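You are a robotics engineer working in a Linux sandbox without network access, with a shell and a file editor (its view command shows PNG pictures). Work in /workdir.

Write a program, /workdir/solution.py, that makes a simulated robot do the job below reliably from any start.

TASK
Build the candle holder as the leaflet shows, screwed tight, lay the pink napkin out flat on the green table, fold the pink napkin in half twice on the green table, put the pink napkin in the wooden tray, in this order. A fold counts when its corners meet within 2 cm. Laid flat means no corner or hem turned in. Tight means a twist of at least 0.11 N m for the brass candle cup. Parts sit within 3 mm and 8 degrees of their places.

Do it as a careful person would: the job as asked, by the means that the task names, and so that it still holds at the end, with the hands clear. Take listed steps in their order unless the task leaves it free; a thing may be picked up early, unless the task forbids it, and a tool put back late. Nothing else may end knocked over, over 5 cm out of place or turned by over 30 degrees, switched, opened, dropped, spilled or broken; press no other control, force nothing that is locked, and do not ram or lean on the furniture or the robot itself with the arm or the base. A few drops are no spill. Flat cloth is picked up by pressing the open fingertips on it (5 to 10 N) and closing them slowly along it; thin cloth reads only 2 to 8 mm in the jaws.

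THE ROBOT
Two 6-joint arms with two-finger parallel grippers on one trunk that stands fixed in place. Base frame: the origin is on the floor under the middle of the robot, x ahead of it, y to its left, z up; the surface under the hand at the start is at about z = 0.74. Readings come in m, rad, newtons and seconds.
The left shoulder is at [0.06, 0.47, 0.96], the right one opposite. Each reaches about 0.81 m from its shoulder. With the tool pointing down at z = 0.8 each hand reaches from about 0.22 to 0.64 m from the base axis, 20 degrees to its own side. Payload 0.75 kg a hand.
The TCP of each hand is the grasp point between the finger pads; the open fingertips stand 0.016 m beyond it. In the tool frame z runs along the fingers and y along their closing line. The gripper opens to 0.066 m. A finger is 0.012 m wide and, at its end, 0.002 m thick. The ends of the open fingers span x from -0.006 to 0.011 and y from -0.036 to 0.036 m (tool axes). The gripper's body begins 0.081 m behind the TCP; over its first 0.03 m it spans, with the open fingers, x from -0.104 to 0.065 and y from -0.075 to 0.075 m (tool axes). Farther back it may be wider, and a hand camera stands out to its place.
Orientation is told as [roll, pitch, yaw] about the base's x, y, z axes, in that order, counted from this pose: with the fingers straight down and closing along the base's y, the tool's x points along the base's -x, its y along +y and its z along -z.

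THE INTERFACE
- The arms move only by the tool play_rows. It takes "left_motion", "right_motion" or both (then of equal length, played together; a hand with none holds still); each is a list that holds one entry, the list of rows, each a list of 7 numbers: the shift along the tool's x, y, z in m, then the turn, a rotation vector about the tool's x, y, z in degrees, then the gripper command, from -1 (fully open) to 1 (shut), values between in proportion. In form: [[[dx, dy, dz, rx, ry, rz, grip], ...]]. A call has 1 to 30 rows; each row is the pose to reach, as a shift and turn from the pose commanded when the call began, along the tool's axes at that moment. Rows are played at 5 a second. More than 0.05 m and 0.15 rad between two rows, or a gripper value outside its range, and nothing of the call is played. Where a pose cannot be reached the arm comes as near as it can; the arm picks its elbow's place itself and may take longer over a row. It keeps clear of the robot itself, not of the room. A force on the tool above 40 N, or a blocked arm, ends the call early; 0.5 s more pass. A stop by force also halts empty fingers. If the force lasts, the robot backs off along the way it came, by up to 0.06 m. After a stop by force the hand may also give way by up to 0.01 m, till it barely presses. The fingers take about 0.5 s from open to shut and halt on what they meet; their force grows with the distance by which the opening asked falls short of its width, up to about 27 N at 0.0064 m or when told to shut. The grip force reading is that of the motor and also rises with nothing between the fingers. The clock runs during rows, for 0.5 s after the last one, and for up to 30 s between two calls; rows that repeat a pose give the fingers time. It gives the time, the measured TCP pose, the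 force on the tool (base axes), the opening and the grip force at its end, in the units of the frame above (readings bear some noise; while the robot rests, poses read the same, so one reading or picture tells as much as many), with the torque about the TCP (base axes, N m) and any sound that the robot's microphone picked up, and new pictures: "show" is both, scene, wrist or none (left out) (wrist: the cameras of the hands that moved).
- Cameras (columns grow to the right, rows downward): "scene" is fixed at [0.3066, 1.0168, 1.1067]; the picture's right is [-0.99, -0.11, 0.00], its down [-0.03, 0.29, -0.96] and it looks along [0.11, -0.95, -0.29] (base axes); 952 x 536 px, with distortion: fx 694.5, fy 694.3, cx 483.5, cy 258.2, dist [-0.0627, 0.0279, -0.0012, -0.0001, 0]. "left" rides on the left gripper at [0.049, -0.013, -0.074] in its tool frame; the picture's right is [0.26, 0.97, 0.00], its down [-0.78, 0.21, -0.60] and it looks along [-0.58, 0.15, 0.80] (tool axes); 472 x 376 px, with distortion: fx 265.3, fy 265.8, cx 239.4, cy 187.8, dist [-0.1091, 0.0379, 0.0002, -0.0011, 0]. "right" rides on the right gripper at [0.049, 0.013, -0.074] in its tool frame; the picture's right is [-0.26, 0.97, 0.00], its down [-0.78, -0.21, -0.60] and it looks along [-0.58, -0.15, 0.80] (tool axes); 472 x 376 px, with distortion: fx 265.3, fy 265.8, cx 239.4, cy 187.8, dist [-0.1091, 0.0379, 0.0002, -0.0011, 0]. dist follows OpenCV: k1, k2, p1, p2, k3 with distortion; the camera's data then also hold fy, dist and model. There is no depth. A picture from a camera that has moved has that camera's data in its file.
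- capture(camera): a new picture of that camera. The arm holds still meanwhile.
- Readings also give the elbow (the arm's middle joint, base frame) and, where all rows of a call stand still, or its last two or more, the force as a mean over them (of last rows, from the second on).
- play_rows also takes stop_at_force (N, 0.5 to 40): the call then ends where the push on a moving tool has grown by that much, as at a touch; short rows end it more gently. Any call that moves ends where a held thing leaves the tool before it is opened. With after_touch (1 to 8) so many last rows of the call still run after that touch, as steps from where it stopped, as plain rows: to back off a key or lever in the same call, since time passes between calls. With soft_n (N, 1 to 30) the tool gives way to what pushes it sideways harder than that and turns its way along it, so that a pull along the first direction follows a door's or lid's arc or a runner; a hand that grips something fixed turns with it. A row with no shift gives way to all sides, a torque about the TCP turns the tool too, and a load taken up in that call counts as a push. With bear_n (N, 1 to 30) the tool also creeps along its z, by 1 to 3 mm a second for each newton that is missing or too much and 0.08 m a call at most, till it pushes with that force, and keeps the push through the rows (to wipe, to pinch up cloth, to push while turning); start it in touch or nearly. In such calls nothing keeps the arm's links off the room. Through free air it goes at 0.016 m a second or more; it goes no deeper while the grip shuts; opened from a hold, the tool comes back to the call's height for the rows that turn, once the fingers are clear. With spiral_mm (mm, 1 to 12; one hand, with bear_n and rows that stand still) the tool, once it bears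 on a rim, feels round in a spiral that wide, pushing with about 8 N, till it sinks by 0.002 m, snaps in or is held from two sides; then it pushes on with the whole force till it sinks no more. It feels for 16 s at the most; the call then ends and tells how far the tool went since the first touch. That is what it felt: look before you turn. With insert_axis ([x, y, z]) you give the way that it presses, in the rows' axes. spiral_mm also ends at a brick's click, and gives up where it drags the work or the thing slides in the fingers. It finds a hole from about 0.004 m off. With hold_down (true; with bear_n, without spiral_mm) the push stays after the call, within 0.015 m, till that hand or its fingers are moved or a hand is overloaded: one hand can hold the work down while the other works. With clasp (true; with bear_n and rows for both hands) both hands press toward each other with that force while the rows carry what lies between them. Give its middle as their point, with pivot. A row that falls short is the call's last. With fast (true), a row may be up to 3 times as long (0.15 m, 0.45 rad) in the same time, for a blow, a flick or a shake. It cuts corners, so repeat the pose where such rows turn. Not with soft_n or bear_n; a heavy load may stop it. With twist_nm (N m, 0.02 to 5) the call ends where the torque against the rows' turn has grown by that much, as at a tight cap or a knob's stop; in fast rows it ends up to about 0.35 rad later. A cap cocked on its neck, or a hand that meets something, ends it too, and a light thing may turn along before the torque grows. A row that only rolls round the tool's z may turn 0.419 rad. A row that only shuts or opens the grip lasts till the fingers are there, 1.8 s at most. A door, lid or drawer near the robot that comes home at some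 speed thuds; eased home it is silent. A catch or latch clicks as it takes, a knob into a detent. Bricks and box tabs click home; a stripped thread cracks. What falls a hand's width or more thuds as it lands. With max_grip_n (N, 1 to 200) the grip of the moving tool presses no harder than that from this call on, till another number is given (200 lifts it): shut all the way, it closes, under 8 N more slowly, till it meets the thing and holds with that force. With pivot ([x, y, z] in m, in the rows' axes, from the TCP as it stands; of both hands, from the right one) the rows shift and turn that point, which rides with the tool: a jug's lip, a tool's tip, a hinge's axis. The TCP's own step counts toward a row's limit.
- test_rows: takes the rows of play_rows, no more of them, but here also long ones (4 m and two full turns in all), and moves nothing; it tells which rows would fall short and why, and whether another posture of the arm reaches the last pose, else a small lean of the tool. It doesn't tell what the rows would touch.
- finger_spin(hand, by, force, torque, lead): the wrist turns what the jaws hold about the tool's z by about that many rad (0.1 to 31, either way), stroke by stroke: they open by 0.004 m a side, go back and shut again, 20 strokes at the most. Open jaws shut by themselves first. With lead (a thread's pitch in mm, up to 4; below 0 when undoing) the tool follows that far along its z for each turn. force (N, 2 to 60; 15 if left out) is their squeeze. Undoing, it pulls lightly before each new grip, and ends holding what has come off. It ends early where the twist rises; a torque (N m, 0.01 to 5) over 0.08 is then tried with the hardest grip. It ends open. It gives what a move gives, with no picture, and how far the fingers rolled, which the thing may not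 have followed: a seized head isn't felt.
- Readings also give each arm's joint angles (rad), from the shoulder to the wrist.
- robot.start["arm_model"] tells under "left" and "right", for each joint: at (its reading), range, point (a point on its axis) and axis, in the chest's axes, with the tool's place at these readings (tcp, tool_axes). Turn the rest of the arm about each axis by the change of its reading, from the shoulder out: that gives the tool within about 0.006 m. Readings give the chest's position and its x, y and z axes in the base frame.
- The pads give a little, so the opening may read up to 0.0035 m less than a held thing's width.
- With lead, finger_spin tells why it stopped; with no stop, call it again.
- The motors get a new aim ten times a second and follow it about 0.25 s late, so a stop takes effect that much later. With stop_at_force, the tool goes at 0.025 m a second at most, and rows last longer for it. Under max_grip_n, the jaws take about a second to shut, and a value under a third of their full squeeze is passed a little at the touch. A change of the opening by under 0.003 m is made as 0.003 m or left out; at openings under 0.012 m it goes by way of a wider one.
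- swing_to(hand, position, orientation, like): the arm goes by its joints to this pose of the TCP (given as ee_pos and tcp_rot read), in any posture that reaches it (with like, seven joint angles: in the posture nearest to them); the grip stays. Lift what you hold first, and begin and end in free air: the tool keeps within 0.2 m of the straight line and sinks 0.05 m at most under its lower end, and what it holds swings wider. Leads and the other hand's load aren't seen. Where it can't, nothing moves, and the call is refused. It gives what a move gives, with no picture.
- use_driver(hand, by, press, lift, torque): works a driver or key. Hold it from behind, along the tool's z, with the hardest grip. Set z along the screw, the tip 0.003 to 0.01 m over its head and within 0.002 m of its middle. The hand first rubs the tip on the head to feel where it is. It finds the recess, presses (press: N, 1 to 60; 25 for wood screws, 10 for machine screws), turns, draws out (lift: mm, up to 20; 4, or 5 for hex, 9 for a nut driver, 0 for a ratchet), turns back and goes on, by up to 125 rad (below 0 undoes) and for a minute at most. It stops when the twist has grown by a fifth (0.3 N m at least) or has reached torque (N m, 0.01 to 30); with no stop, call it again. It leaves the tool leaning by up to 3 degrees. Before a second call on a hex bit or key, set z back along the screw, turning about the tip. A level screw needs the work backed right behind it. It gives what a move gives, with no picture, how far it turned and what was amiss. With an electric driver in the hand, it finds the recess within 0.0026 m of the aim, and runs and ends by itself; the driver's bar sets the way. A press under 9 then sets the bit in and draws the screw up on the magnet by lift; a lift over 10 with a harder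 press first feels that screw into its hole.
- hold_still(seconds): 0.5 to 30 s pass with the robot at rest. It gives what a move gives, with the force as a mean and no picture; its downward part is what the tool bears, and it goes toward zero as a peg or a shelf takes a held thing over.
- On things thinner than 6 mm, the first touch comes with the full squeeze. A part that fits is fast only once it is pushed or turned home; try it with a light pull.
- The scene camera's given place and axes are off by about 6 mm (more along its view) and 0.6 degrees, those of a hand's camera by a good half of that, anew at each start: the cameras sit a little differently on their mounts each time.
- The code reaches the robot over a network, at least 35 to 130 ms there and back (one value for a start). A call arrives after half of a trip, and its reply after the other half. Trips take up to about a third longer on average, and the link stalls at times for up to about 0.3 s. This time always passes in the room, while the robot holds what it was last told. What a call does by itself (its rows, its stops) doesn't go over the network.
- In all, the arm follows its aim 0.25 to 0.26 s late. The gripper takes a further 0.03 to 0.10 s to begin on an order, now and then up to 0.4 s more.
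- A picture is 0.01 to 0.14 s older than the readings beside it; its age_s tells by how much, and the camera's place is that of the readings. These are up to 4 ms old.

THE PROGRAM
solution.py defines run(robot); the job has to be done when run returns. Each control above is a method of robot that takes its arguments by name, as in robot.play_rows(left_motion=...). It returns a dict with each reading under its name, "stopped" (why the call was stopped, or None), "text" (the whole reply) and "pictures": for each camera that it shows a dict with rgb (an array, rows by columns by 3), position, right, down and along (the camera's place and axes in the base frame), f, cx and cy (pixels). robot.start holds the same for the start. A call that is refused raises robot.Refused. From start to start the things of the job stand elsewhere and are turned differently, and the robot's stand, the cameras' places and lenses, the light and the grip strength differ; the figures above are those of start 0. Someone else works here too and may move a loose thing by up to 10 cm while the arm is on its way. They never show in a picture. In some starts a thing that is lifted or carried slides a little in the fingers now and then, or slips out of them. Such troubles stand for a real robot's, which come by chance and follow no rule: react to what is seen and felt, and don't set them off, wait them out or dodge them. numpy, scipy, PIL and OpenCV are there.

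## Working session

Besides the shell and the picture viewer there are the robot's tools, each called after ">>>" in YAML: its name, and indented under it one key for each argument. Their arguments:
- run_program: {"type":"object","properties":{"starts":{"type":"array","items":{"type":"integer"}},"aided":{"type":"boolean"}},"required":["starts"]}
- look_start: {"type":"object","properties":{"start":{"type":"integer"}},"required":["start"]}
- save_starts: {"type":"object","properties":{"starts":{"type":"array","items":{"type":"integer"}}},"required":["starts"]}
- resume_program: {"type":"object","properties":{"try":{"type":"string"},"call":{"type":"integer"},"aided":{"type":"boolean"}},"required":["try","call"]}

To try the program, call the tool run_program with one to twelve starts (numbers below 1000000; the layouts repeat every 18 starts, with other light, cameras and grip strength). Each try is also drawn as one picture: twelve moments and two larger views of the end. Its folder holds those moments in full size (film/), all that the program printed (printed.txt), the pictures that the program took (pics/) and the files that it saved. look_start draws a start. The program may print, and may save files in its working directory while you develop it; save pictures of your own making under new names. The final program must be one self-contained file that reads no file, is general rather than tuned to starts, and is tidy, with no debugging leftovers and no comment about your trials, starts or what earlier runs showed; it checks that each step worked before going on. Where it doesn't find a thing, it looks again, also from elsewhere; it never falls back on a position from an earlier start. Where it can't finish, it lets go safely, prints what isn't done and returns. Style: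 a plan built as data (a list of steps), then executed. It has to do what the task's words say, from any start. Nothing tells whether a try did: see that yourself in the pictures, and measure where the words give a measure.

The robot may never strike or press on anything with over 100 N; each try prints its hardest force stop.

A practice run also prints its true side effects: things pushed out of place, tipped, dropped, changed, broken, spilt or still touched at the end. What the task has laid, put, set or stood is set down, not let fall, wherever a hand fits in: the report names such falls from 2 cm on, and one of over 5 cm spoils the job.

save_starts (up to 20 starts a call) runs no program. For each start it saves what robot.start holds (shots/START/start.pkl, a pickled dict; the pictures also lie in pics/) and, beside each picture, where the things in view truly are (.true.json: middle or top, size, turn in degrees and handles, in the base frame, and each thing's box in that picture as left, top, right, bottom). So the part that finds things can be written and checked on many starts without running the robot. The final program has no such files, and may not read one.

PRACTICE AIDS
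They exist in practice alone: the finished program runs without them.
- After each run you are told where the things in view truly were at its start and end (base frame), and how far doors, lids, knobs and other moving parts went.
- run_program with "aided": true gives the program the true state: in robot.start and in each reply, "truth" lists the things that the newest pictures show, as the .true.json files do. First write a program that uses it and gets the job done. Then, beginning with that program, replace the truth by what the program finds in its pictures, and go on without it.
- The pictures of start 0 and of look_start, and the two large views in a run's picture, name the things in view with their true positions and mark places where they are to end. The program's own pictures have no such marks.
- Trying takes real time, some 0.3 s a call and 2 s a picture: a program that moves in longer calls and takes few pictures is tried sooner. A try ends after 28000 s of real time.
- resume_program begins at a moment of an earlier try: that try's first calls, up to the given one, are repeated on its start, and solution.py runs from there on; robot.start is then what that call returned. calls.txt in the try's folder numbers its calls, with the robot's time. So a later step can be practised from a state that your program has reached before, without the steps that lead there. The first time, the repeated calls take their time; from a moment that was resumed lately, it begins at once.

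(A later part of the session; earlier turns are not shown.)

```bash
cd /workdir; cat src/65_napkin.py
```

```text
# --------------------------------------------------------------------------------------------
# Laying out, folding and putting away the napkin
# --------------------------------------------------------------------------------------------

NEAR, FAR = -1, 1       # the hem by which the napkin is swept out
HEM_SPAN = 0.204        # of the hands as they hold a hem taut
HEM_DROP = 0.3          # how far the napkin then hangs down, about
RUN_UP = {NEAR: 0.235, FAR: 0.21}       # how far behind the middle of its site it hangs
FARTHEST = 0.718        # that the hands can hold it from the robot
FOLD_DROP = 0.142       # and how far it hangs from a crease
CREASE_SPAN = 0.286     # of the hands as they pinch the first crease
SHORT_SPAN = 0.132      # and the second
TRAIL = 0.11            # the folded napkin follows a hand like a rod of this length
TAUT = 0.012            # they draw a crease out by this much
EMPTY = 0.0008          # shut fingers read less than this if they hold no cloth
DOUBLED = 0.0026        # more than this on a ridge of two layers
BUNCH = 0.007           # and more than this if a crease stands crosswise between them


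def drawn_back(arm, pose, height, way):
    """A pose raised, and moved toward the arm's shoulder but not over the stand."""
    pos = pose[0] + np.r_[-way * toward(arm.bearing(pose[0])), height]
    return np.maximum(pos, [min(pose[0][0], 0.26), -np.inf, -np.inf]), pose[1]


def square(centre, angle):
    """The corners of the napkin lying flat, in the order of Napkin.quad."""
    return centre + SIDE / 2 * np.array([(-1, 1), (-1, -1), (1, -1), (1, 1)]) @ turn(UP * angle)[:2, :2].T


class Folder:
    """Both hands' work on the napkin."""

    def __init__(self, body, room, views):
        self.body, self.room = body, room
        self.napkin = Napkin(views, room.map.outline(grown(room.map.anywhere(is_pink) & ~room.map.anywhere(is_table), 2)).mean(0), 0.18)
        self.swept = [FAR, FAR]         # the sides to which it has been swept out; a new sweep is best made to the other
        self.closed = None      # the heading from its middle to its closed corner, once it is folded twice
        self.site = None        # the centre and heading of the square where it is laid out

    @property
    def leeway(self):
        """How much more is put down to the cameras' errors, the more often the napkin has been swept out."""
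        return np.clip(0.0007 * (len(self.swept) - 5), 0, 0.007)

    # Seeing

    def look(self, centre=None):
        """See the napkin anew from both sides, and from more places until it shows whole."""
        body, centre, views, napkin = self.body, self.napkin.centre if centre is None else centre, [], None
        for back, yaw, lean, aside in ((0.04, 1.8, 0.3, 0), (0.16, 1.2, -0.15, 0), (0.04, 1.8, 0.3, -0.2), (0.04, 1.8, 0.3, 0.2)):
            x, y = np.clip(centre + [0, aside], (0.39, -0.12), (0.5, 0.12))
            body.travel({arm: (at((x - back, y + 0.24 * arm.side), 0.31), attitude(-yaw * arm.side, lean)) for arm in body.arms}, grip=-1)
            views += [body.view(arm) for arm in body.arms]
            try:
                napkin = Napkin(views, centre)
            except Again:
                centre = np.array([x, y])
                continue
            centre = napkin.centre
            if napkin.whole:
                break
        if not napkin:
            raise Failed("the napkin is not to be seen")
        self.napkin = napkin
        dev_look(self)
        return napkin

    def look_at_tray(self):
        """Views of the tray from two sides."""
        arm, centre, views = self.body.right, self.room.tray[0] if self.room.tray else np.array([0.48, -0.33]), []
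        for yaw in (0.9, -0.6):
            self.body.travel({arm: arm.reaching(at(centre - 0.08 * toward(yaw), 0.26), attitude(yaw, -0.2))}, grip=-1)
            views.append(self.body.view(arm))
        return views, centre

    def find_tray(self):
        tray = find_tray(*self.look_at_tray())
        say("W tray", tray, self.room.tray, self.body.robot.truth.get("wooden tray", {}).get("centre"))
        self.room.tray = tray or self.room.tray
        if not self.room.tray:
            raise Again("the tray is not to be seen")

    # Planning

    def plan(self, stations, stiffness=0.3):
        """The cost and the poses for these stations, clear of all that stands on the table."""
        boxes = [Box(box.middle, box.axes, box.half + 0.008) for box in self.room.boxes()]
        return plan_hands(stations, [TABLE] + boxes, stiffness)

    def sites(self, half, run_up, easiest, work):
        """Centres and headings where a rectangle has room and the hands can do their work, the best first.

        The run-up lies beyond its side along the heading. The search starts from the sites that suit the
        arms best, each as x, y and heading. For a site, work gives the lists of stations that must be in reach.
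        """
        ranked = []
        for (x, y, angle), dx, dy, swing in itertools.product(easiest, range(-2, 8), range(-5, 9), range(-2, 3)):
            site = np.array([x + 0.0125 * dx, y + 0.016 * dy]), angle + 0.1 * swing
            room, edge = self.room.clearance(*site, half)
            if room > 0.004 and edge > 0.015:
                beyond = self.room.clearance(site[0] + toward(site[1]) * half[0], site[1], (run_up, half[1] - 0.02))[0]
                tight = max(0.035 - room, 0) + max(0.03 - edge, 0) + 0.3 * max(0.01 - beyond, 0)
                ranked.append((tight + 0.007 * norm([dx, dy, swing]), site))
        for _, site in sorted(ranked, key=lambda entry: entry[0])[:250]:
            if all(self.plan(job[::-1])[1] for job in work(site)):
                yield site

    def hem_stations(self, site, hem, span):
        """For the hands that hold a hem: to let the napkin hang, trail it over the site and spread the hem."""
        centre, angle = site
        back = -min(RUN_UP[hem], FARTHEST - centre[0])
        steps = [(back, HEM_DROP + 0.02, 0, 0.6), (back, HEM_DROP, 0, 0.6), (back + 0.03, HEM_DROP - 0.035, 0, 0.6),
                 (back + 0.1, HEM_DROP - 0.075, 0, 0.6), (0.01, 0.12, 0, 0.3), (0.12, 0.02, 0, 0),
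                 (0.123, 0.001, -0.026, 0), (0.157, 0.001, HEM_GAP + 0.041, 0)]
        return [in_line(self.body.arms, centre + toward(angle) * hem * way, across(toward(angle)), max(span + wider, 0.175),
                        height, angle + math.pi / 2, 0, slack) for way, height, wider, slack in steps]

    def corner_stations(self, corners, diagonal):
        """For shut fingers just inside the ends of one diagonal, of corners in the order of Napkin.quad."""
        left, right = corners[[0, 2] if diagonal else [3, 1]]
        return in_line(self.body.arms, (left + right) / 2, unit(left - right), norm(left - right) - 0.03, 0.001, math.pi / 2, 0, 0.6)

    def crease_stations(self, site, span, steps):
        """For the hands that hold a crease across a site's heading."""
        centre, angle = site
        arms = self.body.arms if span > 0.05 else [self.body.left]
        return [in_line(arms, centre + toward(angle) * way, across(toward(angle)), span * (span > 0.05), height, angle, tilt, slack)
                for way, height, tilt, slack in steps]

    def lifting(self, site, span):
        """Stations to take a crease and lift it."""
        return (self.crease_stations(site, span, [(0, 0.001, 0, 0)])
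                + self.crease_stations(site, span + TAUT, [(0, FOLD_DROP + 0.03, 0, 0.9)]))

    def laying(self, site, span, tilt):
        """Stations to trail the hanging halves over a site and lay their crease along its side.

        The less the layers bend at the tilted fingers, the less they shift against each other.
        """
        stations = self.crease_stations(site, span + TAUT, [(0.13, FOLD_DROP + 0.028, 0, 0.9), (0.125, FOLD_DROP + 0.01, tilt / 2, 0.9),
                                                            (0.035, FOLD_DROP - 0.035, tilt, 0.9), (-0.055, 0.04 * tilt, tilt, tilt - 0.2)])
        stations[-1][self.body.left].slack = 0.15
        return stations

    # Moving

    def onto_line(self, arm, pose):
        """The pose just below an arm's hand, shifted so that the nearest white line runs midway between its fingers."""
        way = unit(pose[1][:2, 1])
        offset = line_offset(self.body.view(arm), (pose[0] + TIP * pose[1][:, 2])[:2], way)
        say("W line", arm.name, (offset * way).round(4))
        return pose[0] + np.r_[offset * way, 0], pose[1]

    def come_down(self, poses, gap, press, astride=()):
        """Bring the fingertips down on the cloth from above, and press. The hands named go astride a white line."""
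        body = self.body
        body.travel({arm: drawn_back(arm, poses[arm], 0.16, 0.07) if arm in poses else park_pose(arm) for arm in body.arms},
                    grip=grip_for(gap), max_grip_n=200)
        body.move({arm: [drawn_back(arm, pose, 0.14, 0.02), raised(pose, 0.025)] for arm, pose in poses.items()})
        poses.update({arm: self.onto_line(arm, poses[arm]) for arm in astride})
        goals, astray = dict(poses), list(poses)
        for _ in range(4 if astride else 1):
            for arm in astray if _ else ():
                poses[arm] = poses[arm][0] + (goals[arm][0] - arm.pos) * [0.8, 0.8, 0], poses[arm][1]
            body.move({arm: [raised(poses[arm], 0.008)] for arm in astray}, speed=0.05)
            if body.follow({arm: [raised(poses[arm], 0.003)] + [poses[arm]] * 3 for arm in astray}, press=[0, 0, press / 2, press]):
                self.rise(poses)
                raise Again("a hand has come down on something")
            astray = [arm for arm in astray if abs((goals[arm][0] - arm.pos) @ arm.rot[:, 1]) > 0.0018]
            if astride: say("W e", [(1000 * (arm.pos - goals[arm][0]) @ arm.rot).round(1) for arm in poses])
            if not astray:
                break

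    def rise(self, arms):
        """Lift the hands off the cloth and apart."""
        self.body.move({arm: [raised(arm.pose, 0.05)] for arm in arms}, speed=0.1)
        self.body.move({arm: [drawn_back(arm, arm.pose, 0.09, 0.02), drawn_back(arm, arm.pose, 0.11, 0.07)] for arm in arms})

    def gather(self, poses, wide, narrow, press, squeeze):
        """Close the pressing fingers slowly. Where the robot stops because the cloth slips, press anew and go on."""
        for _ in range(4):
            widths = np.linspace(wide, narrow, math.ceil((wide - narrow) / 0.0041) + 1)[1:]
            stopped = self.body.still(poses, [grip_for(width) for width in widths], max_grip_n=squeeze)
            wide = max(arm.width for arm in poses)
            if not stopped or wide < narrow + 0.003:
                return
            say("W regather", wide)
            self.body.follow({arm: [pose] * 2 for arm, pose in poses.items()}, grip=grip_for(wide), press=[press / 2, press])

    def pinch(self, poses, gap, press, deep=False, astride=()):
        """Pinch up the cloth under the fingertips, and make sure that each hand has it.

        For a deep pinch the fingers stop pressing before they shut, so that they also get the layer beneath.
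        They squeeze hard only on what is thin, since a bunch would tangle.
        """
        body = self.body
        self.come_down(poses, gap, press, astride)
        f = [round(arm.force[2]) for arm in poses]
        self.gather(poses, gap, 0.014, press, 12 if deep else 200)
        w0 = [arm.width for arm in poses]
        if not deep:
            body.still(poses, [1, 1, 1], max_grip_n=10)
        body.follow({arm: [pose, pose, raised(pose, 0.002), raised(pose, 0.004)] for arm, pose in poses.items()}, press=[press / 2, press / 4, 0, 0])
        if deep:
            body.still(poses, [1, 1, 1], max_grip_n=4)
        w1 = [arm.width for arm in poses]
        body.still(poses, [1, 1], max_grip_n=200 if max(arm.width for arm in poses) < BUNCH else 10)
        say("W pinch", f, w0, w1, [arm.width for arm in poses])
        if min(arm.width for arm in poses) < EMPTY:
            self.unpinch(poses, gap)
            raise Again("the fingers have not got the napkin")

    def unpinch(self, poses, gap):
        """Open the fingers on the table, so that they spread again what they have gathered."""
        self.body.follow({arm: [pose] * 2 for arm, pose in poses.items()}, press=[2, 4])
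        self.body.still(poses, [grip_for(width) for width in np.linspace(0.014, gap + 0.004, 8)], max_grip_n=200)
        self.rise(poses)

    def carry(self, path, speed, rest=0):
        """Carry the cloth through a list of {arm: pose}. Tells whether each hand still has it."""
        if self.body.move(legs(path), speed=speed, rest=rest):
            self.body.move(legs(path[-1:]), speed=speed)
        say("W carried", [arm.width for arm in path[0]], dev_corners(self.body))
        return min(arm.width for arm in path[0]) > EMPTY

    def release(self, arms, shift):
        self.body.still(arms, [grip_for(0.015), grip_for(0.025)], max_grip_n=200)
        self.body.move({arm: [(arm.pos + np.r_[shift, 0.004], arm.rot)] for arm in arms}, speed=0.06)
        self.rise(arms)

    def drag(self, start, end, gap=0, press=2.5, speed=0.06):
        """Press the fingers on the cloth and slide it over the table."""
        self.come_down(start, gap, press)
        say("W down", [(1000 * (arm.pos - pose[0])).round() for arm, pose in start.items()], [arm.force.round() for arm in start])
        for _ in range(3):
            self.body.move(legs([end]), speed=speed, press=press)
            say("W slid", [(1000 * (arm.pos - pose[0])).round() for arm, pose in end.items()], [arm.force.round() for arm in start])
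            if max(norm((pose[0] - arm.pos)[:2]) for arm, pose in end.items()) < 0.004:
                break
        self.rise(end)

    def tug(self, places, shift):
        """Slide the napkin with one hand, by the first of these places where a hand can do that."""
        for xy in places:
            poses = min((self.plan([{arm: Station(at(xy + share * shift, 0.001), math.pi / 2, 0, 0.6)} for share in (0, 1)])
                         for arm in self.body.arms), key=lambda plan: plan[0])[1]
            if poses:
                say("W tug", xy, shift)
                return self.drag(*poses)
        raise Failed("the napkin is out of reach")

    # Steps

    def uncover(self):
        """Pull the napkin off any part that lies under it."""
        for part in PARTS:
            xy = self.room.places[part]
            for _ in range(3):
                cloth = self.napkin.map.xy[self.napkin.map.anywhere(is_pink) & grown(self.napkin.mask, -5)]
                far = np.linalg.norm(cloth - xy, axis=1)
                if far.min() > part.radius + 0.003:
                    break
                way = unit(self.napkin.centre - xy)
                order = np.argsort(np.linalg.norm(cloth - xy - way * (part.radius + 0.03), axis=1))
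                self.tug(cloth[order[:3000:300]], 0.06 * way)
                self.look()
< truncated lines 268-297 >
... arm, xy, own in zip(arms, places, askew)}]
            if any(self.room.floor_at(xy, level + own) != 0 for xy, own in zip(places, askew)) or not self.plan(stations)[1]:
                continue
            span = np.clip(min((last - first) * napkin.map.step + 0.013, SIDE) - margins.sum() - HEM_GAP, 0.175, HEM_SPAN)
            start, end = middle - 0.015 * hem * toward(angle + turned), (middle + centre - 0.21 * way * toward(angle)) / 2
            for share, slack in ((0, 0.45), (0.5, 0.6), (1, 0.6)):
                wide = span + (1 - share) * min(norm(chord) + 0.02 - span, 0)
                stations.append(in_line(arms, start + share * (end - start), toward(level + (1 - share) * turned), wide, 0.07 + 0.2 * share, 0, 0, slack))
                for arm, own in zip(arms, askew):
                    stations[-1][arm].closing = level + (1 - share) * (own + turned) / 2
            poses = self.plan(stations + self.hem_stations(self.site, way, span))[1]
            if poses:
                say("W sweep", hem, last - first, swing, round(turned, 2), round(-cost, 2), (1000 * margins).round().astype(int).tolist(), *places, "over" * over)
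                for arm, own in zip(arms, askew):      # a leaning hand holds the pinched ridge up or down
                    ridge = poses[0][arm][1].T @ np.r_[across(hem * toward(level + own)), 0]
                    for held in poses[-7:-4]:
                        held[arm] = raised(held[arm], -0.032 * (held[arm][1] @ ridge)[2])
                return way, poses
        return None

    def stretch(self, hem, first, last):
        """Draw the ends of a hem apart and more nearly abreast, so that both hands can take it."""
        left, right = self.napkin.spots(first, last, hem)[1]
        middle, line = (left + right) / 2, unit(left - right)
        for share in (0.5, 0):
            turned = heading(line) + share * wrap(self.site[1] + math.pi / 2 - heading(line))
            ends = [(middle, line, norm(left - right)), (middle - 0.025 * hem * across(line), toward(turned), 0.225)]
            if poses := self.plan([in_line(self.body.arms, *end, 0.001, math.pi / 2, 0, 0.6) for end in ends])[1]:
                say("W stretch", left, right, share)
                return self.drag(*poses)

    def stroke(self, xy, way):
        """Hold the napkin down with one finger, and stroke it out this way past a place with the other."""
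        for swing in (0, -0.3, 0.3):
            line = toward(heading(way) + swing)
            poses = min((self.plan([{arm: Station(at(xy - inset * line, 0.001), heading(line))} for inset in (0.044, 0.013)], 20)
                         for arm in self.body.arms), key=lambda plan: plan[0])[1]
            if poses:
                say("W stroke", xy, way, swing)
                start, end = poses
                self.come_down(start, 0.004, 2.5)
                self.body.follow({arm: [between(start[arm], end[arm], k / 8) for k in range(1, 9)] for arm in start},
                                 grip=[grip_for(width) for width in np.linspace(0.012, OPENING, 8)], press=2.5)
                return self.rise(start)

    def sweep(self, hem, poses):
        """Lift the napkin by a hem, trail it over the table, and spread that hem as the fingers open."""
        body, (down, spread) = self.body, poses[-2:]
        self.pinch(poses[0], HEM_GAP, 7)
        self.swept.append(hem)
        self.carry([{arm: raised(pose, 0.025) for arm, pose in poses[0].items()}] + poses[1:-6], 0.15, rest=3)
        self.carry(poses[-6:-2], 0.14)
        self.carry([down], 0.05)
        body.follow({arm: [pose] * 2 for arm, pose in down.items()}, press=[1, 2])
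        body.follow({arm: [between(down[arm], spread[arm], k / 8) for k in range(1, 9)] for arm in body.arms},
                    grip=[grip_for(width) for width in np.minimum(0.014 + 0.0072 * np.arange(8), 0.05)], press=2, max_grip_n=200)
        self.rise(body.arms)

    def square_up(self):
        """Draw the ends of the slacker diagonal out to where they belong."""
        quad, (centre, angle) = self.napkin.quad, self.site
        spokes = quad - quad.mean(0)
        own = heading([dot(spokes, square(0, 0)).sum(), dot(spokes, square(0, math.pi / 2)).sum()])
        diagonal = int(self.napkin.diagonals.argmin() == 0)
        for share in (0.2, 0.6, 1.0):
            site = quad.mean(0) + share * (centre - quad.mean(0)), own + share * (angle - own)
            poses = self.plan([self.corner_stations(corners, diagonal) for corners in (quad, square(*site))])[1]
            if poses and (min(self.room.clearance(*site, (SIDE / 2, SIDE / 2))) > 0.008 or share == 1):
                say("W square", diagonal, share, site)
                return self.drag(*poses)

    def fetch(self):
        """Pinch the napkin with one hand, wherever that can be done, and trail it onto its site."""
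        napkin, centre = self.napkin, self.site[0]
        places = napkin.map.xy[::12, ::12][grown(napkin.mask, -20)[::12, ::12]]
        way = unit(centre - napkin.centre)
        for xy, closing in itertools.product(places[np.argsort(-places @ way)], np.arange(4) * math.pi / 4):
            floor = self.room.floor_at(xy, closing)
            if floor is None:
                continue
            path = [(xy, floor + 0.001, 0), ((xy + centre) / 2, 0.2, 0.9), (centre + 0.04 * way, 0.16, 0.9), (centre + 0.08 * way, 0.015, 0.6)]
            poses = min((self.plan([{arm: Station(at(place, height), closing, 0, slack)} for place, height, slack in path])
                         for arm in self.body.arms), key=lambda plan: plan[0])[1]
            if poses:
                say("W fetch", xy, closing, floor)
                self.pinch(poses[0], HEM_GAP, 8)
                self.carry([{arm: raised(pose, 0.05) for arm, pose in poses[0].items()}] + poses[1:], 0.12)
                return self.release(poses[0], (0, 0))
        raise Failed("the napkin is out of reach")

    def sweep_out(self, side=None):
        """Sweep the napkin out by its likeliest hem; or, given a side, over by the hem that lies there."""
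        hems = [hem for hem in self.hems() if side in (None, hem[1])]
        sweep = self.plan_sweep([hem for hem in hems if hem[0] < hems[0][0] + 0.7], bool(side))
        if hems and not sweep and self.napkin.area < 0.72 * SIDE ** 2:
            self.stretch(*hems[0][1:])
            self.look()
            hems = self.hems()
        sweep = sweep or self.plan_sweep(hems, bool(side))
        if not sweep:
            return self.fetch()
        self.sweep(*sweep)
        if side:
            self.swept.append(sweep[0])

    def smooth(self):
        """Draw the open napkin square and stroke out its worst corner, till it is flat."""
        squarings, strokes = 3, 1
        while self.napkin.is_open() and not self.napkin.is_flat(self.leeway):
            if squarings and self.napkin.missing.max() < 0.0165:
                squarings -= 1
                self.square_up()
            elif strokes:
                squarings, strokes = min(squarings + 1, 2), 0
                self.stroke(*self.napkin.worst_corner())
            else:
                break
            self.look()

    def lay_flat(self):
        """Sweep the napkin out by one hem after another. A corner that stays tucked under is brought on top."""
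        self.look()
        tucks = 0
        while len(self.swept) < 40:
            if tucks < 2:
                self.sweep_out()
            else:
                tucks = 0
                self.sweep_out(FAR if self.napkin.worst_corner()[1] @ toward(self.site[1]) > 0 else NEAR)
            self.look()
            self.smooth()
            if self.napkin.is_flat(self.leeway):
                return
            tucks = (tucks + 1) * self.napkin.is_open()
        raise Failed("the napkin does not come to lie flat")

    def plan_fold(self, start, span, sites, tilt):
        """Poses to pinch a crease across the heading of start, lift it so that the halves hang together, and lay them down.

        They go onto that site where the hands change their lean least; it is returned too.
        """
        plans = []
        for site in itertools.islice(sites, 25):
            midway = (start[0] + site[0] + 0.13 * toward(site[1])) / 2, start[1] + wrap(site[1] - start[1]) / 2
            cost, poses = self.plan(self.lifting(start, span) + self.lifting(midway, span)[1:] + self.laying(site, span, tilt), 60)
            if poses:
                plans.append((cost + 0.005 * len(plans), poses, site))
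        if not plans:
            raise Undone("the napkin lies out of reach for folding")
        _, poses, site = min(plans, key=lambda plan: plan[0])
        say("W fold", start, site, round(span, 3), [[round(math.asin(p[arm][1][2, 0] / math.hypot(p[arm][1][2, 0], p[arm][1][2, 2])), 1) for p in poses] for arm in poses[0]], [round(math.asin(abs(p[1][2, 1])), 2) for p in poses[-1].values()])
        return poses, site

    def fold(self, poses, site, layers):
        """Make a planned fold of one layer or two."""
        arms = list(poses[0])
        self.pinch(poses[0], HEM_GAP, 7, deep=True, astride=arms)
        if max(arm.width for arm in arms) > BUNCH or (layers == 2 and arms[0].width < DOUBLED and len(arms) == 2):
            self.unpinch(poses[0], HEM_GAP)
            raise Again("the fingers have not got the crease")
        self.swept += [NEAR, NEAR]
        self.carry(poses[1:-2], 0.12, rest=3)
        self.carry(poses[-2:], 0.1)
        self.release(arms, -0.025 * toward(site[1]))

    def fold_once(self):
        """Fold the far half onto the near one, and lay them aslant, so that both hands reach the next crease."""
        def work(site):
            return ([self.lifting((site[0] + [0.004, stray], site[1] - math.pi / 2), SHORT_SPAN) for stray in (-0.014, 0.014)]
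                    + [self.laying(site, CREASE_SPAN, 0.55)])

        if not self.napkin.is_flat(self.leeway + 0.004):
            raise Undone("the napkin does not lie flat")
        near_left, near_right, far_right, far_left = quad = self.napkin.quad
        line = unit(near_left + far_left - near_right - far_right)
        middle = np.mean(self.napkin.chord(quad.mean(0), line), 0)
        sites = self.sites((SIDE / 4, SIDE / 2), 0.05, [(0.455, 0.075, 0.28)], work)
        poses, site = self.plan_fold((middle, heading(line) - math.pi / 2), CREASE_SPAN, sites, 0.55)
        self.fold(poses, site, 1)
        if not self.look(site[0]).is_folded(SIDE / 2, SIDE):
            raise Undone("the halves of the napkin do not meet")

    def fold_again(self):
        """Fold both layers in half, and lay them with their closed corner in reach of the right hand."""
        v = dev_variant(self.body)
        span, tilt, inset = [(SHORT_SPAN, 0.85, 0.023 + SHORT_SPAN / 2), (0, 1.1, 0.08), (0, 1.1, 0.1)][v]

        def work(site):
            lead = site[1] - 0.75 * math.pi
            return [[{self.body.right: Station(at(site[0] + 0.085 * toward(lead) + 0.008, 0.001), lead + math.pi / 2)}],
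                    self.laying(site, span, tilt)][bool(v):]

        napkin = self.napkin
        if not napkin.is_folded(SIDE / 2, SIDE) or napkin.sizes[0] > napkin.sizes[1]:
            raise Undone("the napkin does not lie folded in half")
        middle = napkin.chord(napkin.centre, toward(napkin.angle))[1] - inset * toward(napkin.angle)
        sites = self.sites((SIDE / 4, SIDE / 4), 0.05, [(0.42, 0.03, -1.95) if v else (0.45, 0.02, -0.8)], work)
        poses, site = self.plan_fold((middle, napkin.angle - math.pi / 2), span, sites, tilt)
        self.fold(poses, site, 2)
        self.closed = site[1] - 0.75 * math.pi
        napkin = self.look(site[0])
        say("W stagger", (1000 * napkin.stagger(self.closed + math.pi)).round())
        if not napkin.is_folded(SIDE / 2, SIDE / 2) or norm(napkin.stagger(self.closed + math.pi)) > 0.016 + self.leeway / 2:
            raise Undone("the corners of the napkin do not meet")
        if v: raise Undone("more samples")

    def plan_carry(self):
        """Poses to draw the folded napkin by its closed corner along a curve and over the rim, till it lies amid the tray."""
        arm, napkin, (centre, angle) = self.body.right, self.napkin, self.room.tray
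        lead = self.closed + wrap(4 * (napkin.angle + math.pi / 4 - self.closed)) / 4
        start = napkin.rim[(napkin.rim @ toward(lead)).argmax()] - 0.028 * toward(lead)
        share, plans = np.linspace(0, 1, 41), []
        for way in np.arange(-2.8, 0.3, 0.2):
            trailing = way
            for _ in range(3):
                end = centre + 0.087 * toward(trailing)
                knots = [start, start + 0.08 * toward(lead), end - 0.2 * toward(way), end]
                curve = sum(math.comb(3, k) * np.outer(share ** k * (1 - share) ** (3 - k), knot) for k, knot in enumerate(knots))
                trailing = lead
                for step in np.diff(curve, axis=0):
                    trailing += step @ across(toward(trailing)) / TRAIL
            askew = abs(wrap(4 * (trailing - angle) + math.pi)) / 4
            headings = np.unwrap([heading(step) for step in np.gradient(curve, axis=0)])
            gone = np.r_[0, np.cumsum(np.linalg.norm(np.diff(curve, axis=0), axis=1))]
            heights = np.minimum(np.minimum(0.001 + 0.8 * gone, 0.08), 0.016 + 0.6 * (gone[-1] - gone))
            path = list(zip(curve, heights, headings))[::4] + [(end, TRAY_FLOOR + 0.002, headings[-1])]
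            for swing in (0, -0.4, 0.4, -0.8, 0.8) if askew < 0.33 else ():
                cost, poses = self.plan([{arm: Station(at(xy, height), turned + swing + math.pi / 2, 0, 0.45 * (height > 0.02))}
                                         for xy, height, turned in path], 3)
                if poses:
                    plans.append((cost + np.abs(np.diff(headings)).sum() + 2 * abs(swing) + 15 * askew ** 2, poses, way, trailing, askew, swing))
        if not plans:
            raise Undone("the folded napkin is out of reach")
        say("W carry kind", round(lead, 2), [np.round([p[0], *p[2:]], 2).tolist() for p in sorted(plans, key=lambda p: p[0])[:2]])
        return min(plans, key=lambda plan: plan[0])[1]

    def put_in_tray(self):
        arm = self.body.right
        if not self.napkin.is_folded(SIDE / 2, SIDE / 2):
            raise Undone("the napkin does not lie folded")
        poses = self.plan_carry()
        self.pinch(poses[0], 0.045, 9)
        self.carry(poses[1:3], 0.1)
        self.carry(poses[3:5], 0.1)
        self.carry(poses[5:-1], 0.1)
        self.body.follow({arm: [poses[-1][arm]] * 2}, press=[1, 2])
        self.body.still([arm], [grip_for(width) for width in np.linspace(0.014, 0.044, 6)], max_grip_n=200)
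        self.rise([arm])
        views, centre = self.look_at_tray()
        self.napkin = Napkin(views, centre)
        tray = find_tray(views, centre, (is_wood, is_cloth))
        say("W in tray", tray, self.room.tray, self.room.within_tray(self.napkin.rim))
        dev_look(self)
```

```bash
cd /workdir; sed -n 265,300p src/65_napkin.py; cat src/80_plan.py; cat src/60_napkin_seeing.py
```

```text
                order = np.argsort(np.linalg.norm(cloth - xy - way * (part.radius + 0.03), axis=1))
                self.tug(cloth[order[:3000:300]], 0.06 * way)
                self.look()
        self.body.travel({arm: park_pose(arm) for arm in self.body.arms})

    def choose_site(self):
        """Find the square where the napkin is to be laid out."""
        def work(site):
            return ([self.hem_stations(site, hem, HEM_SPAN) for hem in (NEAR, FAR)]
                    + [[self.corner_stations(square(*site), diagonal)] for diagonal in (0, 1)])

        self.site = next(self.sites((SIDE / 2, SIDE / 2), 0.05, [(0.412, 0, 0)], work), None)
        say("W site", self.site)
        if not self.site:
            raise Failed("there is no room to lay out the napkin")

    def hems(self):
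        """What may be hems, the likeliest first: a cost, the way it faces and the steps along the rim to its ends."""
        stale = {hem: 0.6 * (self.swept[-1] == hem) + 3 * (self.swept[-2:] == [hem] * 2) for hem in (NEAR, FAR)}
        return sorted((stale[hem] - score, hem, first, last) for hem in stale
                      for score, first, last in self.napkin.hems(hem * toward(self.site[1])))

    def plan_sweep(self, hems, over=False):
        """The way and the poses to sweep the napkin out, or over, by the first of these hems that is in reach; or None."""
        arms, napkin, (centre, angle) = self.body.arms, self.napkin, self.site
        level = angle + math.pi / 2
        for (cost, hem, first, last), swing in itertools.product(hems, (0, 0.3, 0.6)):
            margins, places, lines = napkin.spots(first, last, hem)
            middle, chord, way = places.mean(0), places[0] - places[1], -hem if over else hem
            turned = wrap(heading(chord) - level)
            askew = turned + np.array([wrap(heading(hem * line) - heading(chord)) for line in lines])
            askew -= np.clip(askew, -swing, swing)
            stations = [{arm: Station(at(xy, 0.001), level + own) for arm, xy, own in zip(arms, places, askew)}]
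            if any(self.room.floor_at(xy, level + own) != 0 for xy, own in zip(places, askew)) or not self.plan(stations)[1]:
                continue
            span = np.clip(min((last - first) * napkin.map.step + 0.013, SIDE) - margins.sum() - HEM_GAP, 0.175, HEM_SPAN)
# --------------------------------------------------------------------------------------------
# The plan
# --------------------------------------------------------------------------------------------

@dataclasses.dataclass(eq=False)
class Step:
    """One step of the job. Its action checks its own result and raises if that is amiss."""

    name: str
    action: object
    recover: object         # what is done before another try
    undone: str = None      # the step to go back to when the work so far no longer holds
    tries: int = 8


def make_plan(builder, folder):
    build, relook, flat = builder.recover, folder.look, "lay the napkin out flat"
    return [Step("pull the napkin off the parts", folder.uncover, relook),
            Step("set the foot where there is room", builder.set_foot, build),
            Step("find the stud", builder.look_at_holder, build),
            Step("put the leaf collar on the stud", functools.partial(builder.thread, COLLAR), build),
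            Step("put the berry ring on the stud", functools.partial(builder.thread, RING), build),
            Step("put the drip dish on the stud", functools.partial(builder.thread, DISH), build),
            Step("screw the candle cup tight", builder.screw_cup, build),
            Step("move the holder out of the way", builder.clear_holder, build),
            Step("stand the candle in its cup", builder.stand_candle, build),
            Step("find room for the napkin", folder.choose_site, relook),
            Step(flat, folder.lay_flat, None, tries=20),
            Step("fold the napkin in half", folder.fold_once, relook, flat),
            Step("fold the napkin in half again", folder.fold_again, relook, flat),
            Step("find the tray", folder.find_tray, None),
            Step("put the napkin in the tray", folder.put_in_tray, relook, flat)]


def execute(plan):
    """Do the steps in their order, trying again after a mishap. Returns the steps that are not done."""
    names, mishaps, index, mend = [step.name for step in plan], dict.fromkeys(plan, 0), 0, None
    while index < len(plan):
        step = plan[index]
        say("W STEP", step.name)
        try:
            if mend:
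                mend()
            step.action()
            index, mend = index + 1, None
        except Failed as trouble:
            say("W AGAIN", trouble)
            print(f"{step.name}: {trouble}")
            mishaps[step] += 1
            if not isinstance(trouble, Again) or mishaps[step] == step.tries:
                break
            if isinstance(trouble, Undone):
                index, mend = names.index(step.undone), None
            else:
                mend = step.recover
    return names[index:]


# --------------------------------------------------------------------------------------------
# Seeing the napkin
# --------------------------------------------------------------------------------------------

SIDE = 0.32             # of the napkin
CHECK = 0.04            # the spacing of its white lines
HEM_GAP = 0.05          # of the fingers as they pinch a hem


def line_offset(view, xy, way):
    """How far in this direction from a place the nearest white line across it runs, or 0 if none shows."""
    offsets, along = np.arange(-0.017, 0.0171, 0.0005), np.arange(-0.03, 0.03, 0.001)
    places = xy + offsets[:, None, None] * way + along[:, None] * across(way)
    points = np.dstack([places, np.full(places.shape[:2], TABLE_Z + 0.003)])
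    tint = view.sample(view.tint, points)
    good = (view.sample(view.free.astype(np.float32), points) > 0.99) & is_cloth(tint)
    good = good.mean(0) > 0.95
    if good.sum() < 8:
        return 0.0
    red = np.convolve(np.median(tint[:, good, 0], 1), np.ones(9) / 9, "valid")
    return offsets[4 + red.argmin()] if np.median(red) - red.min() > 0.05 else 0.0


class Corner:
    """A corner of the napkin's outline, with the directions of its two sides: the second lies left of the first."""

    def __init__(self, xy, first, second, index):
        self.xy, self.first, self.second, self.index = xy, first, second, index
        self.score = 0.0


class Napkin:
    """The napkin as it lies, from views of the hands' cameras."""

    def __init__(self, views, centre, half=0.3):
        self.map = top = Map(views, centre, half)
        pink = grown(grown(top.anywhere(is_pink), -2), 9)
        mask = grown(grown(pink & is_cloth(top.tint), 3), -3)
        mask = grown(grown(mask, -2), 2)
        if mask.sum() < 3000:
            raise Again("the napkin is not in view")
        self.rim = top.outline(mask)
        self.mask = np.zeros(mask.shape, np.uint8)
        cv2.fillPoly(self.mask, [np.round((self.rim - top.origin)[:, ::-1] / top.step).astype(np.int32)], 1)
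        self.area = self.mask.sum() * top.step ** 2
        self.centre = top.xy[self.mask > 0].mean(0)
        self.whole = top.read(grown(top.known, -3), self.rim).mean() > 0.99
        self.corners = self.find_corners()
        self.quad = self.find_quad()
        self.middle, self.angle, self.sizes = fit_rectangle(self.rim)

    def bend(self, steps):
        """How far the rim turns to the left at each of its places, over this many steps to either side."""
        ahead, behind = np.roll(self.rim, -steps, 0) - self.rim, self.rim - np.roll(self.rim, steps, 0)
        return wrap(np.arctan2(ahead[:, 1], ahead[:, 0]) - np.arctan2(behind[:, 1], behind[:, 0]))

    def find_quad(self):
        """The four places on the rim that span most: near left, near right, far right and far left."""
        quad = self.rim[(self.rim @ [[-1, -1, 1, 1], [1, -1, -1, 1]]).argmax(0)]
        for k in list(range(4)) * 3:
            quad[k] = self.rim[(self.rim @ across(quad[k - 1] - quad[k - 3])).argmax()]
        return np.roll(quad, -int((quad @ [-1, 1]).argmax()), 0)

    def hems(self, way):
        """The likeliest ends of a hem that faces this way, or of a sound one beside it: a score and two steps along the rim."""
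        count = len(self.rim)
        worth, sound = 0.5 * np.clip(self.bend(28), 0, 1.5), np.zeros(count, bool)
        for corner in self.corners:
            worth[corner.index] += 0.1 + corner.score
            sound[corner.index] = corner.score > 0.45
        ends = np.union1d(np.arange(0, count, 14), [corner.index for corner in self.corners]).astype(int)
        first, last = (grid.ravel() for grid in np.meshgrid(ends, ends))
        steps = (last - first) % count
        length, facing = steps * self.map.step, unit(self.rim[last] - self.rim[first]) @ across(way)
        sound = sound[first] & sound[last] & (np.abs(length - SIDE + 0.005) < 0.025)
        score = worth[first] + worth[last] + 2 * facing - 0.5 * ((length - 0.3) / 0.07) ** 2 + 1.8 * sound
        spread = self.area > 0.72 * SIDE ** 2
        if spread:      # what is turned in comes out best if it trails, so the hem should run between the short sides
            longer = self.sides - (np.roll(self.sides, 1) + np.roll(self.sides, -1)) / 2
            apart = (self.rim[first] + self.rim[last])[:, None] - self.quad - np.roll(self.quad, 1, 0)
            score += np.clip(longer / 0.009, -4, 2.5)[np.linalg.norm(apart, axis=2).argmin(1)]
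        order = np.argsort(-score)
        order = order[((length > 0.18) & (length < 0.42) & (facing > np.where(sound | spread, -0.25, 0.3)))[order]][:90]
        return list(zip(score[order], first[order], first[order] + steps[order]))

    def depth(self, xy):
        """How far inside the rim a place lies."""
        return cv2.pointPolygonTest(self.rim.astype(np.float32), tuple(xy), True)

    def spot(self, end, way):
        """Going this way along the rim from a hem's end, the first place where both open fingers stand well on the cloth.

        Returns how far that is, the place, and the rim's direction there.
        """
        for steps in range(31, 56, 3):
            before, here, after = self.rim[(end + way * steps + np.array([-18, 0, 18])) % len(self.rim)]
            line = unit(after - before)
            place = here + 0.012 * across(line)
            if min(self.depth(place + side * HEM_GAP / 2 * line) for side in (1, -1)) > 0.007:
                break
        return steps * self.map.step, place, line

    def spots(self, first, last, hem):
        """The same for both ends of a hem, that of the left hand first."""
        return [np.array(own) for own in zip(*[self.spot(first, 1), self.spot(last, -1)][::-hem])]

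    @property
    def sides(self):
        return np.linalg.norm(self.quad - np.roll(self.quad, 1, 0), axis=1)

    @property
    def diagonals(self):
        return np.linalg.norm(self.quad[:2] - self.quad[2:], axis=1)

    @property
    def missing(self):
        """How far short the outline stays of each place where two of its sides would meet."""
        ends = [int(np.linalg.norm(self.rim - corner, axis=1).argmin()) for corner in self.quad]
        gaps = []
        for end in ends:
            lines = []
            for way in (1, -1):
                points = self.rim[(end + way * np.arange(45, 130)) % len(self.rim)]
                lines.append((points.mean(0), np.linalg.svd(points - points.mean(0), full_matrices=False)[2][0]))
            (a, first), (b, second) = lines
            meeting = a + first * np.linalg.lstsq(np.c_[first, -second], b - a, rcond=None)[0][0]
            gaps.append(np.linalg.norm(self.rim - meeting, axis=1).min())
        return np.array(gaps)

    def chord(self, xy, way):
        """The ends of the straight cut through the napkin that passes this place in this direction."""
        steps = np.arange(-0.25, 0.25, 0.001)
        places = xy + steps[:, None, None] * way + np.linspace(-0.02, 0.02, 9)[:, None] * across(way)
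        inside = steps[self.map.read(self.mask, places).mean(1) > 0.5]
        return xy + inside[0] * way, xy + inside[-1] * way

    def worst_corner(self):
        """The place on the rim where a corner is most likely turned in, and the way outward there."""
        quad, rim = self.quad, self.rim
        sound = [max([corner.score for corner in self.corners if norm(corner.xy - xy) < 0.015], default=0) for xy in quad]
        k = np.argmax(self.missing - 0.012 * np.array(sound) - 0.3 * np.tile(self.diagonals, 2))
        whole = quad[k - 2] + 1.4 * SIDE * unit(quad[k - 1] + quad[k - 3] - 2 * quad[k - 2])
        step = np.linalg.norm(rim - whole, axis=1).argmin()
        return rim[step], across(unit(rim[step - 28] - rim[(step + 28) % len(rim)]))

    def is_open(self):
        """Whether it is spread out, but for its corners."""
        return self.area > 0.915 * SIDE ** 2 and self.sides.min() > SIDE - 0.055

    def is_flat(self, leeway=0.0):
        """A corner or hem that is turned in would blunt the outline, or shorten a side or a diagonal."""
        return (self.area > 0.955 * SIDE ** 2 and self.missing.max() < 0.0145
                and self.sides.min() > SIDE - 0.02 - leeway and self.diagonals.min() > 1.414 * SIDE - 0.0155 - leeway)

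    def is_folded(self, *sizes):
        """Whether it fills a rectangle of about these sizes. Layers that do not meet would cover more."""
        spare = np.sort(self.sizes) - sorted(sizes)
        return -0.015 < spare.min() and spare.max() < 0.021 and abs(self.area - math.prod(sizes)) < 0.0036

    def stagger(self, way):
        """How far the top layer's corner lies inside the outermost layers, at the corner with about this heading.

        Its white lines tell, since they run along its hems and at whole checks from them.
        """
        way += wrap(4 * (self.angle + math.pi / 4 - way)) / 4
        sides = -np.array([toward(way - math.pi / 4), toward(way + math.pi / 4)])
        steps = np.arange(0.015, 0.095, 0.001)
        places = ((self.rim @ sides.T).min(0) + np.stack(np.meshgrid(steps, steps, indexing="ij"), -1)) @ sides
        white = -np.clip(self.map.read(self.map.tint[..., 0], places), 0.15, 0.55)
        phases = [np.angle(white.mean(axis) @ np.exp(2j * math.pi * steps / CHECK)) for axis in (1, 0)]
        return (np.array(phases) * CHECK / (2 * math.pi) + 0.009) % CHECK - 0.009

    def find_corners(self):
        """The sharp turns of the outline, scored by how much they look like a true corner lying flat."""
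        rim, bend, corners = self.rim, self.bend(18), []
        peak = bend >= np.max([np.roll(bend, k) for k in range(-12, 13)], 0)
        for index in np.flatnonzero(peak & (bend > 0.7)):
            lines = []
            for way in (1, -1):
                points = rim[(index + way * np.arange(5, 34)) % len(rim)]
                direction = np.linalg.svd(points - points.mean(0), full_matrices=False)[2][0]
                lines.append((points.mean(0), direction * np.sign(direction @ (points[-1] - points[0]))))
            (a, first), (b, second) = lines
            xy = rim[index]
            if across(first) @ second > 0.6:
                xy = a + first * np.linalg.solve(np.c_[first, -second], b - a)[0]
            corner = Corner(xy if norm(xy - rim[index]) < 0.01 else rim[index], first, second, index)
            corner.score = self.likeness(corner) * math.exp(-(first @ second / 0.4) ** 2)
            corners.append(corner)
        return sorted(corners, key=lambda corner: -corner.score)

    def likeness(self, corner):
        """How well the white lines near a corner run along both of its sides, as they do at a hem."""
        steps = np.arange(0.002, 0.056, 0.002)
        u, v = np.meshgrid(steps, steps, indexing="ij")
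        places = corner.xy + u[..., None] * corner.first + v[..., None] * corner.second
        best = 0.0
        for tint, seen in zip(self.map.tints, self.map.seen):
            white = -np.clip(self.map.read(tint[..., 0], places), 0.15, 0.55)
            if self.map.read(seen, places).mean() < 0.97 or white.std() < 1e-4:
                continue
            lines = [np.exp(-(((steps - shift + CHECK / 2) % CHECK - CHECK / 2) / 0.0035) ** 2)
                     for shift in np.arange(-0.002, 0.008, 0.002)]
            for a in lines:
                for b in lines:
                    best = max(best, np.corrcoef(np.maximum.outer(a, b).ravel(), white.ravel())[0, 1])
        return best
```

```bash
cd /workdir; grep -E 'W (turn|fine|scoop|lifted|at|let)|STEP|Failed|failed' runs/053_start76/dev.txt | cut -c1-260 | tail -40; ls runs/053_start76/ runs/053_start76/pics | tail -70 | tr '\n' ' '; cat dev/n1.py dev/m1.py
```

```text
W STEP find room for the napkin
W STEP lay the napkin out flat
W STEP fold the napkin in half
W turn [('left', 0, 0.03, [0.547, 0.203], [0.236, 0.197], [0.0, 0.0, 0.1, 0.1, 0.2, 0.3, 0.3, 0.1, 0.1], -0.1), ('right', 0, 0.03, [0.557, -0.108], [0.243, -0.122], [0.3, 0.2, 0.1, 0.1, 0.2, 0.3, 0.3, 0.1, 0.0], -0.1)]
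W fine [([7.0, 11.0], [-4.0, 6.0]), ([7.0, -3.0], [-3.0, -3.0])] [[556, 202, 9], [567, -114, 1], [240, -124, 1], [236, 199, 1]]
W scoop [0.0103, 0.0115] [0.0015, 0.002] [0.0013, 0.0018]
W lifted [0.0013, 0.0018] 2 [[485, 200, 50], [496, -108, 41], [250, -128, 1], [243, 194, 1]]
W at [array([ 0.,  0., -1.]), array([-1.,  1., -0.])]
W let [[255, 193, 1], [271, -114, 14], [238, -128, 1], [246, 192, 1]]
W STEP fold the napkin in half again
W turn [('right', 0, 0.03, [0.239, -0.123], [0.244, 0.189], [0.0, 0.0, 0.0, 0.0, 0.0, 0.0, 0.2, 0.4, 0.4], 0.43)]
W fine [([-3.0, -4.0], [-3.0, 9.0])] [[255, 193, 1], [271, -114, 14], [238, -128, 1], [246, 192, 1]]
W scoop [0.0105] [0.0] [0.0]
W lifted [0.0] 1 [[255, 193, 1], [264, -112, 13], [236, -123, 1], [246, 192, 1]]
W fine [([-4.0, -3.0], [-3.0, 9.0])] [[255, 193, 1], [267, -113, 15], [238, -128, 1], [246, 192, 1]]
W scoop [0.0115] [0.002] [0.002]
W lifted [0.002] 2 [[254, 192, 1], [277, -61, 63], [241, -58, 39], [245, 191, 1]]
W at [array([-2., -1., -2.])]
W let [[263, 208, 1], [283, 160, 26], [255, 185, 17], [255, 208, 1]]
W turn [('left', 0.78, 0.036, [0.237, 0.031], [0.403, 0.195], [0.3, 0.2, 0.1, 0.2, 0.2, 0.3, 0.4, 0.4, 0.4], -0.39)]
W fine [([-2.0, 5.0], [4.0, 8.0])] [[263, 208, 1], [283, 160, 26], [255, 185, 17], [255, 208, 1]]
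W scoop [0.0125] [0.0022] [0.002]
W lifted [0.002] 1 [[261, 205, 1], [267, 167, 18], [213, 168, 11], [252, 206, 1]]
W at [array([1., 0., 1.])]
W let [[287, 225, 2], [292, 210, 3], [274, 213, 16], [279, 226, 1]]
091_scene.json 091_scene.png 093_scene.json 093_scene.png 095_left.json 095_left.png 098_left.json 098_left.png 099_right.json 099_right.png 100_scene.json 100_scene.png 103_left.json 103_left.png 104_right.json 104_right.png 108_right.json 108_right.png 112_right.json 112_right.png 113_scene.json 113_scene.png 124_scene.json 124_scene.png 125_right.json 125_right.png 129_right.json 129_right.png 130_scene.json 130_scene.png 141_scene.json 141_scene.png 142_right.json 142_right.png 144_scene.json 144_scene.png 146_scene.json 146_scene.png 149_right.json 149_right.png 152_right.json 152_right.png 153_scene.json 153_scene.png 156_left.json 156_left.png 157_right.json 157_right.png 161_left.json 161_left.png 165_left.json 165_left.png 166_scene.json 166_scene.png 175_scene.json 175_scene.png 177_scene.json 177_scene.png 179_scene.json 179_scene.png 181_left.json 181_left.png 184_left.json 184_left.png 185_scene.json 185_scene.png 188_left.json 188_left.png 189_right.json 189_right.png """montage of nap pictures: batch start [start..]"""
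import cv2,numpy as np,glob,sys
ims=[]
for s in sys.argv[2:]:
    s,_,rng=s.partition(':'); fs=sorted(glob.glob(f'/workdir/runs/{sys.argv[1]}_start{s}/nap*.png'))
    if rng: a,b=map(int,rng.split('-')); fs=[f for f in fs if a<=int(f[-7:-4])<=b]
    for f in fs:
        im=cv2.imread(f); h=im.shape[0]; k=min(h//2,215); im=cv2.resize(im[h//2-k:h//2+k,h//2-k:h//2+k],(380,380),interpolation=cv2.INTER_AREA); cv2.putText(im,f'{s}:{f[-7:-4]}',(5,15),0,0.5,(255,255,255),1); ims.append(im)
while len(ims)%4: ims.append(ims[0]*0)
cv2.imwrite('/workdir/v/a.png',np.vstack([np.hstack(ims[k:k+4]) for k in range(0,len(ims),4)]))
import cv2,sys,glob,numpy as np
rows=[]
for s in sys.argv[2:]:
    fs=sorted(glob.glob(f'runs/{sys.argv[1]}_start{s}/pics/*_left.png'))
    ims=[cv2.imread(f) for f in fs[-4:-1]]
    for im,f in zip(ims,fs[-4:-1]): cv2.putText(im,s+' '+f.split('/')[-1],(5,20),0,0.6,(255,255,255),2)
    rows.append(np.hstack(ims))
cv2.imwrite('v/a.png',np.vstack(rows))
```

```bash
cd /workdir; python3 - <<'E'
import cv2,numpy as np
fs=['098_left','099_right','103_left','104_right','149_right','152_right','181_left','184_left','188_left']
ims=[cv2.imread(f'runs/053_start76/pics/{f}.png') for f in fs]
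for im,f in zip(ims,fs): cv2.putText(im,f,(5,20),0,0.6,(255,255,255),2)
cv2.imwrite('v/a.png',np.vstack([np.hstack(ims[k:k+3]) for k in range(0,9,3)]))
E
for s in 47 94; do echo == $s; grep -E 'W (turn|scoop|lifted|let)|Failed|AGAIN' runs/053_start$s/dev.txt | cut -c1-200 | tail -14; done
```

```text
== 47
W lifted [0.0018, 0.0] 1 [[503, 145, 35], [574, -161, 1], [253, -159, 1], [255, 157, 1]]
W scoop [0.0115, 0.0126] [0.0021, 0.0021] [0.0021, 0.0018]
W lifted [0.0021, 0.0018] 2 [[497, 147, 32], [505, -162, 38], [257, -162, 1], [255, 156, 1]]
W let [[297, 147, 3], [303, -167, 6], [252, -160, 1], [251, 154, 1]]
W turn [('right', 0, 0.03, [0.252, -0.158], [0.247, 0.146], [0.0, 0.0, 0.0, 0.0, 0.0, 0.0, 0.0, 0.2, 0.3], 0.15)]
W scoop [0.0109] [0.0] [0.0]
W lifted [0.0] 0 [[297, 147, 3], [304, -168, 5], [252, -160, 1], [251, 154, 1]]
W scoop [0.0115] [0.0021] [0.0021]
W lifted [0.0021] 2 [[297, 147, 3], [301, -142, 27], [253, -90, 39], [251, 154, 1]]
W let [[306, 156, 3], [265, 63, 7], [253, 135, 20], [256, 162, 1]]
W turn [('left', 0.78, 0.036, [0.253, -0.008], [0.404, 0.15], [0.2, 0.1, 0.1, 0.1, 0.2, 0.3, 0.3, 0.4, 0.4], -0.39)]
W scoop [0.0119] [0.0021] [0.0018]
W lifted [0.0018] 1 [[307, 158, 3], [277, 57, 11], [259, 144, 23], [257, 164, 1]]
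W let [[329, 176, 3], [370, 169, 4], [283, 176, 9], [275, 182, 2]]
== 94
W turn [('left', 0.25, 0.041, [0.623, 0.181], [0.321, 0.204], [0.3, 0.2, 0.1, 0.0, 0.0, 0.0, 0.0, 0.0, 0.0], 0.0), ('right', 0, 0.041, [0.603, -0.136], [0.288, -0.112], [0.4, 0.2, 0.1, 0.0, 0.0, 0.0, 
W scoop [0.0105, 0.0123] [0.0018, 0.0] [0.0018, 0.0]
W lifted [0.0018, 0.0] 1 [[554, 171, 48], [617, -134, 1], [291, -115, 4], [322, 204, 1]]
W scoop [0.0119, 0.0105] [0.0109, 0.0018] [0.0109, 0.0018]
W lifted [0.0109, 0.0018] 2 [[548, 175, 36], [536, -128, 33], [296, -116, 3], [323, 203, 1]]
W let [[363, 194, 3], [348, -119, 7], [295, -116, 5], [309, 205, 1]]
W turn [('right', 0.78, 0.036, [0.294, -0.111], [0.307, 0.201], [0.0, 0.0, 0.0, 0.0, 0.1, 0.2, 0.4, 0.6, 0.7], 0.52)]
W scoop [0.0101] [0.0018] [0.0018]
W lifted [0.0018] 2 [[365, 194, 3], [368, -75, 49], [327, -51, 65], [309, 205, 1]]
W let [[373, 201, 3], [386, 93, 33], [319, 201, 21], [317, 214, 2]]
W turn [('left', 0.78, 0.036, [0.303, 0.046], [0.458, 0.202], [0.0, 0.0, 0.0, 0.0, 0.0, 0.0, 0.0, 0.0, 0.0], 0.0)]
W scoop [0.0119] [0.0018] [0.0018]
W lifted [0.0018] 1 [[370, 198, 3], [403, 105, 27], [307, 202, 2], [314, 209, 3]]
W let [[369, 201, 3], [443, 172, 2], [353, 213, 22], [313, 209, 2]]
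```

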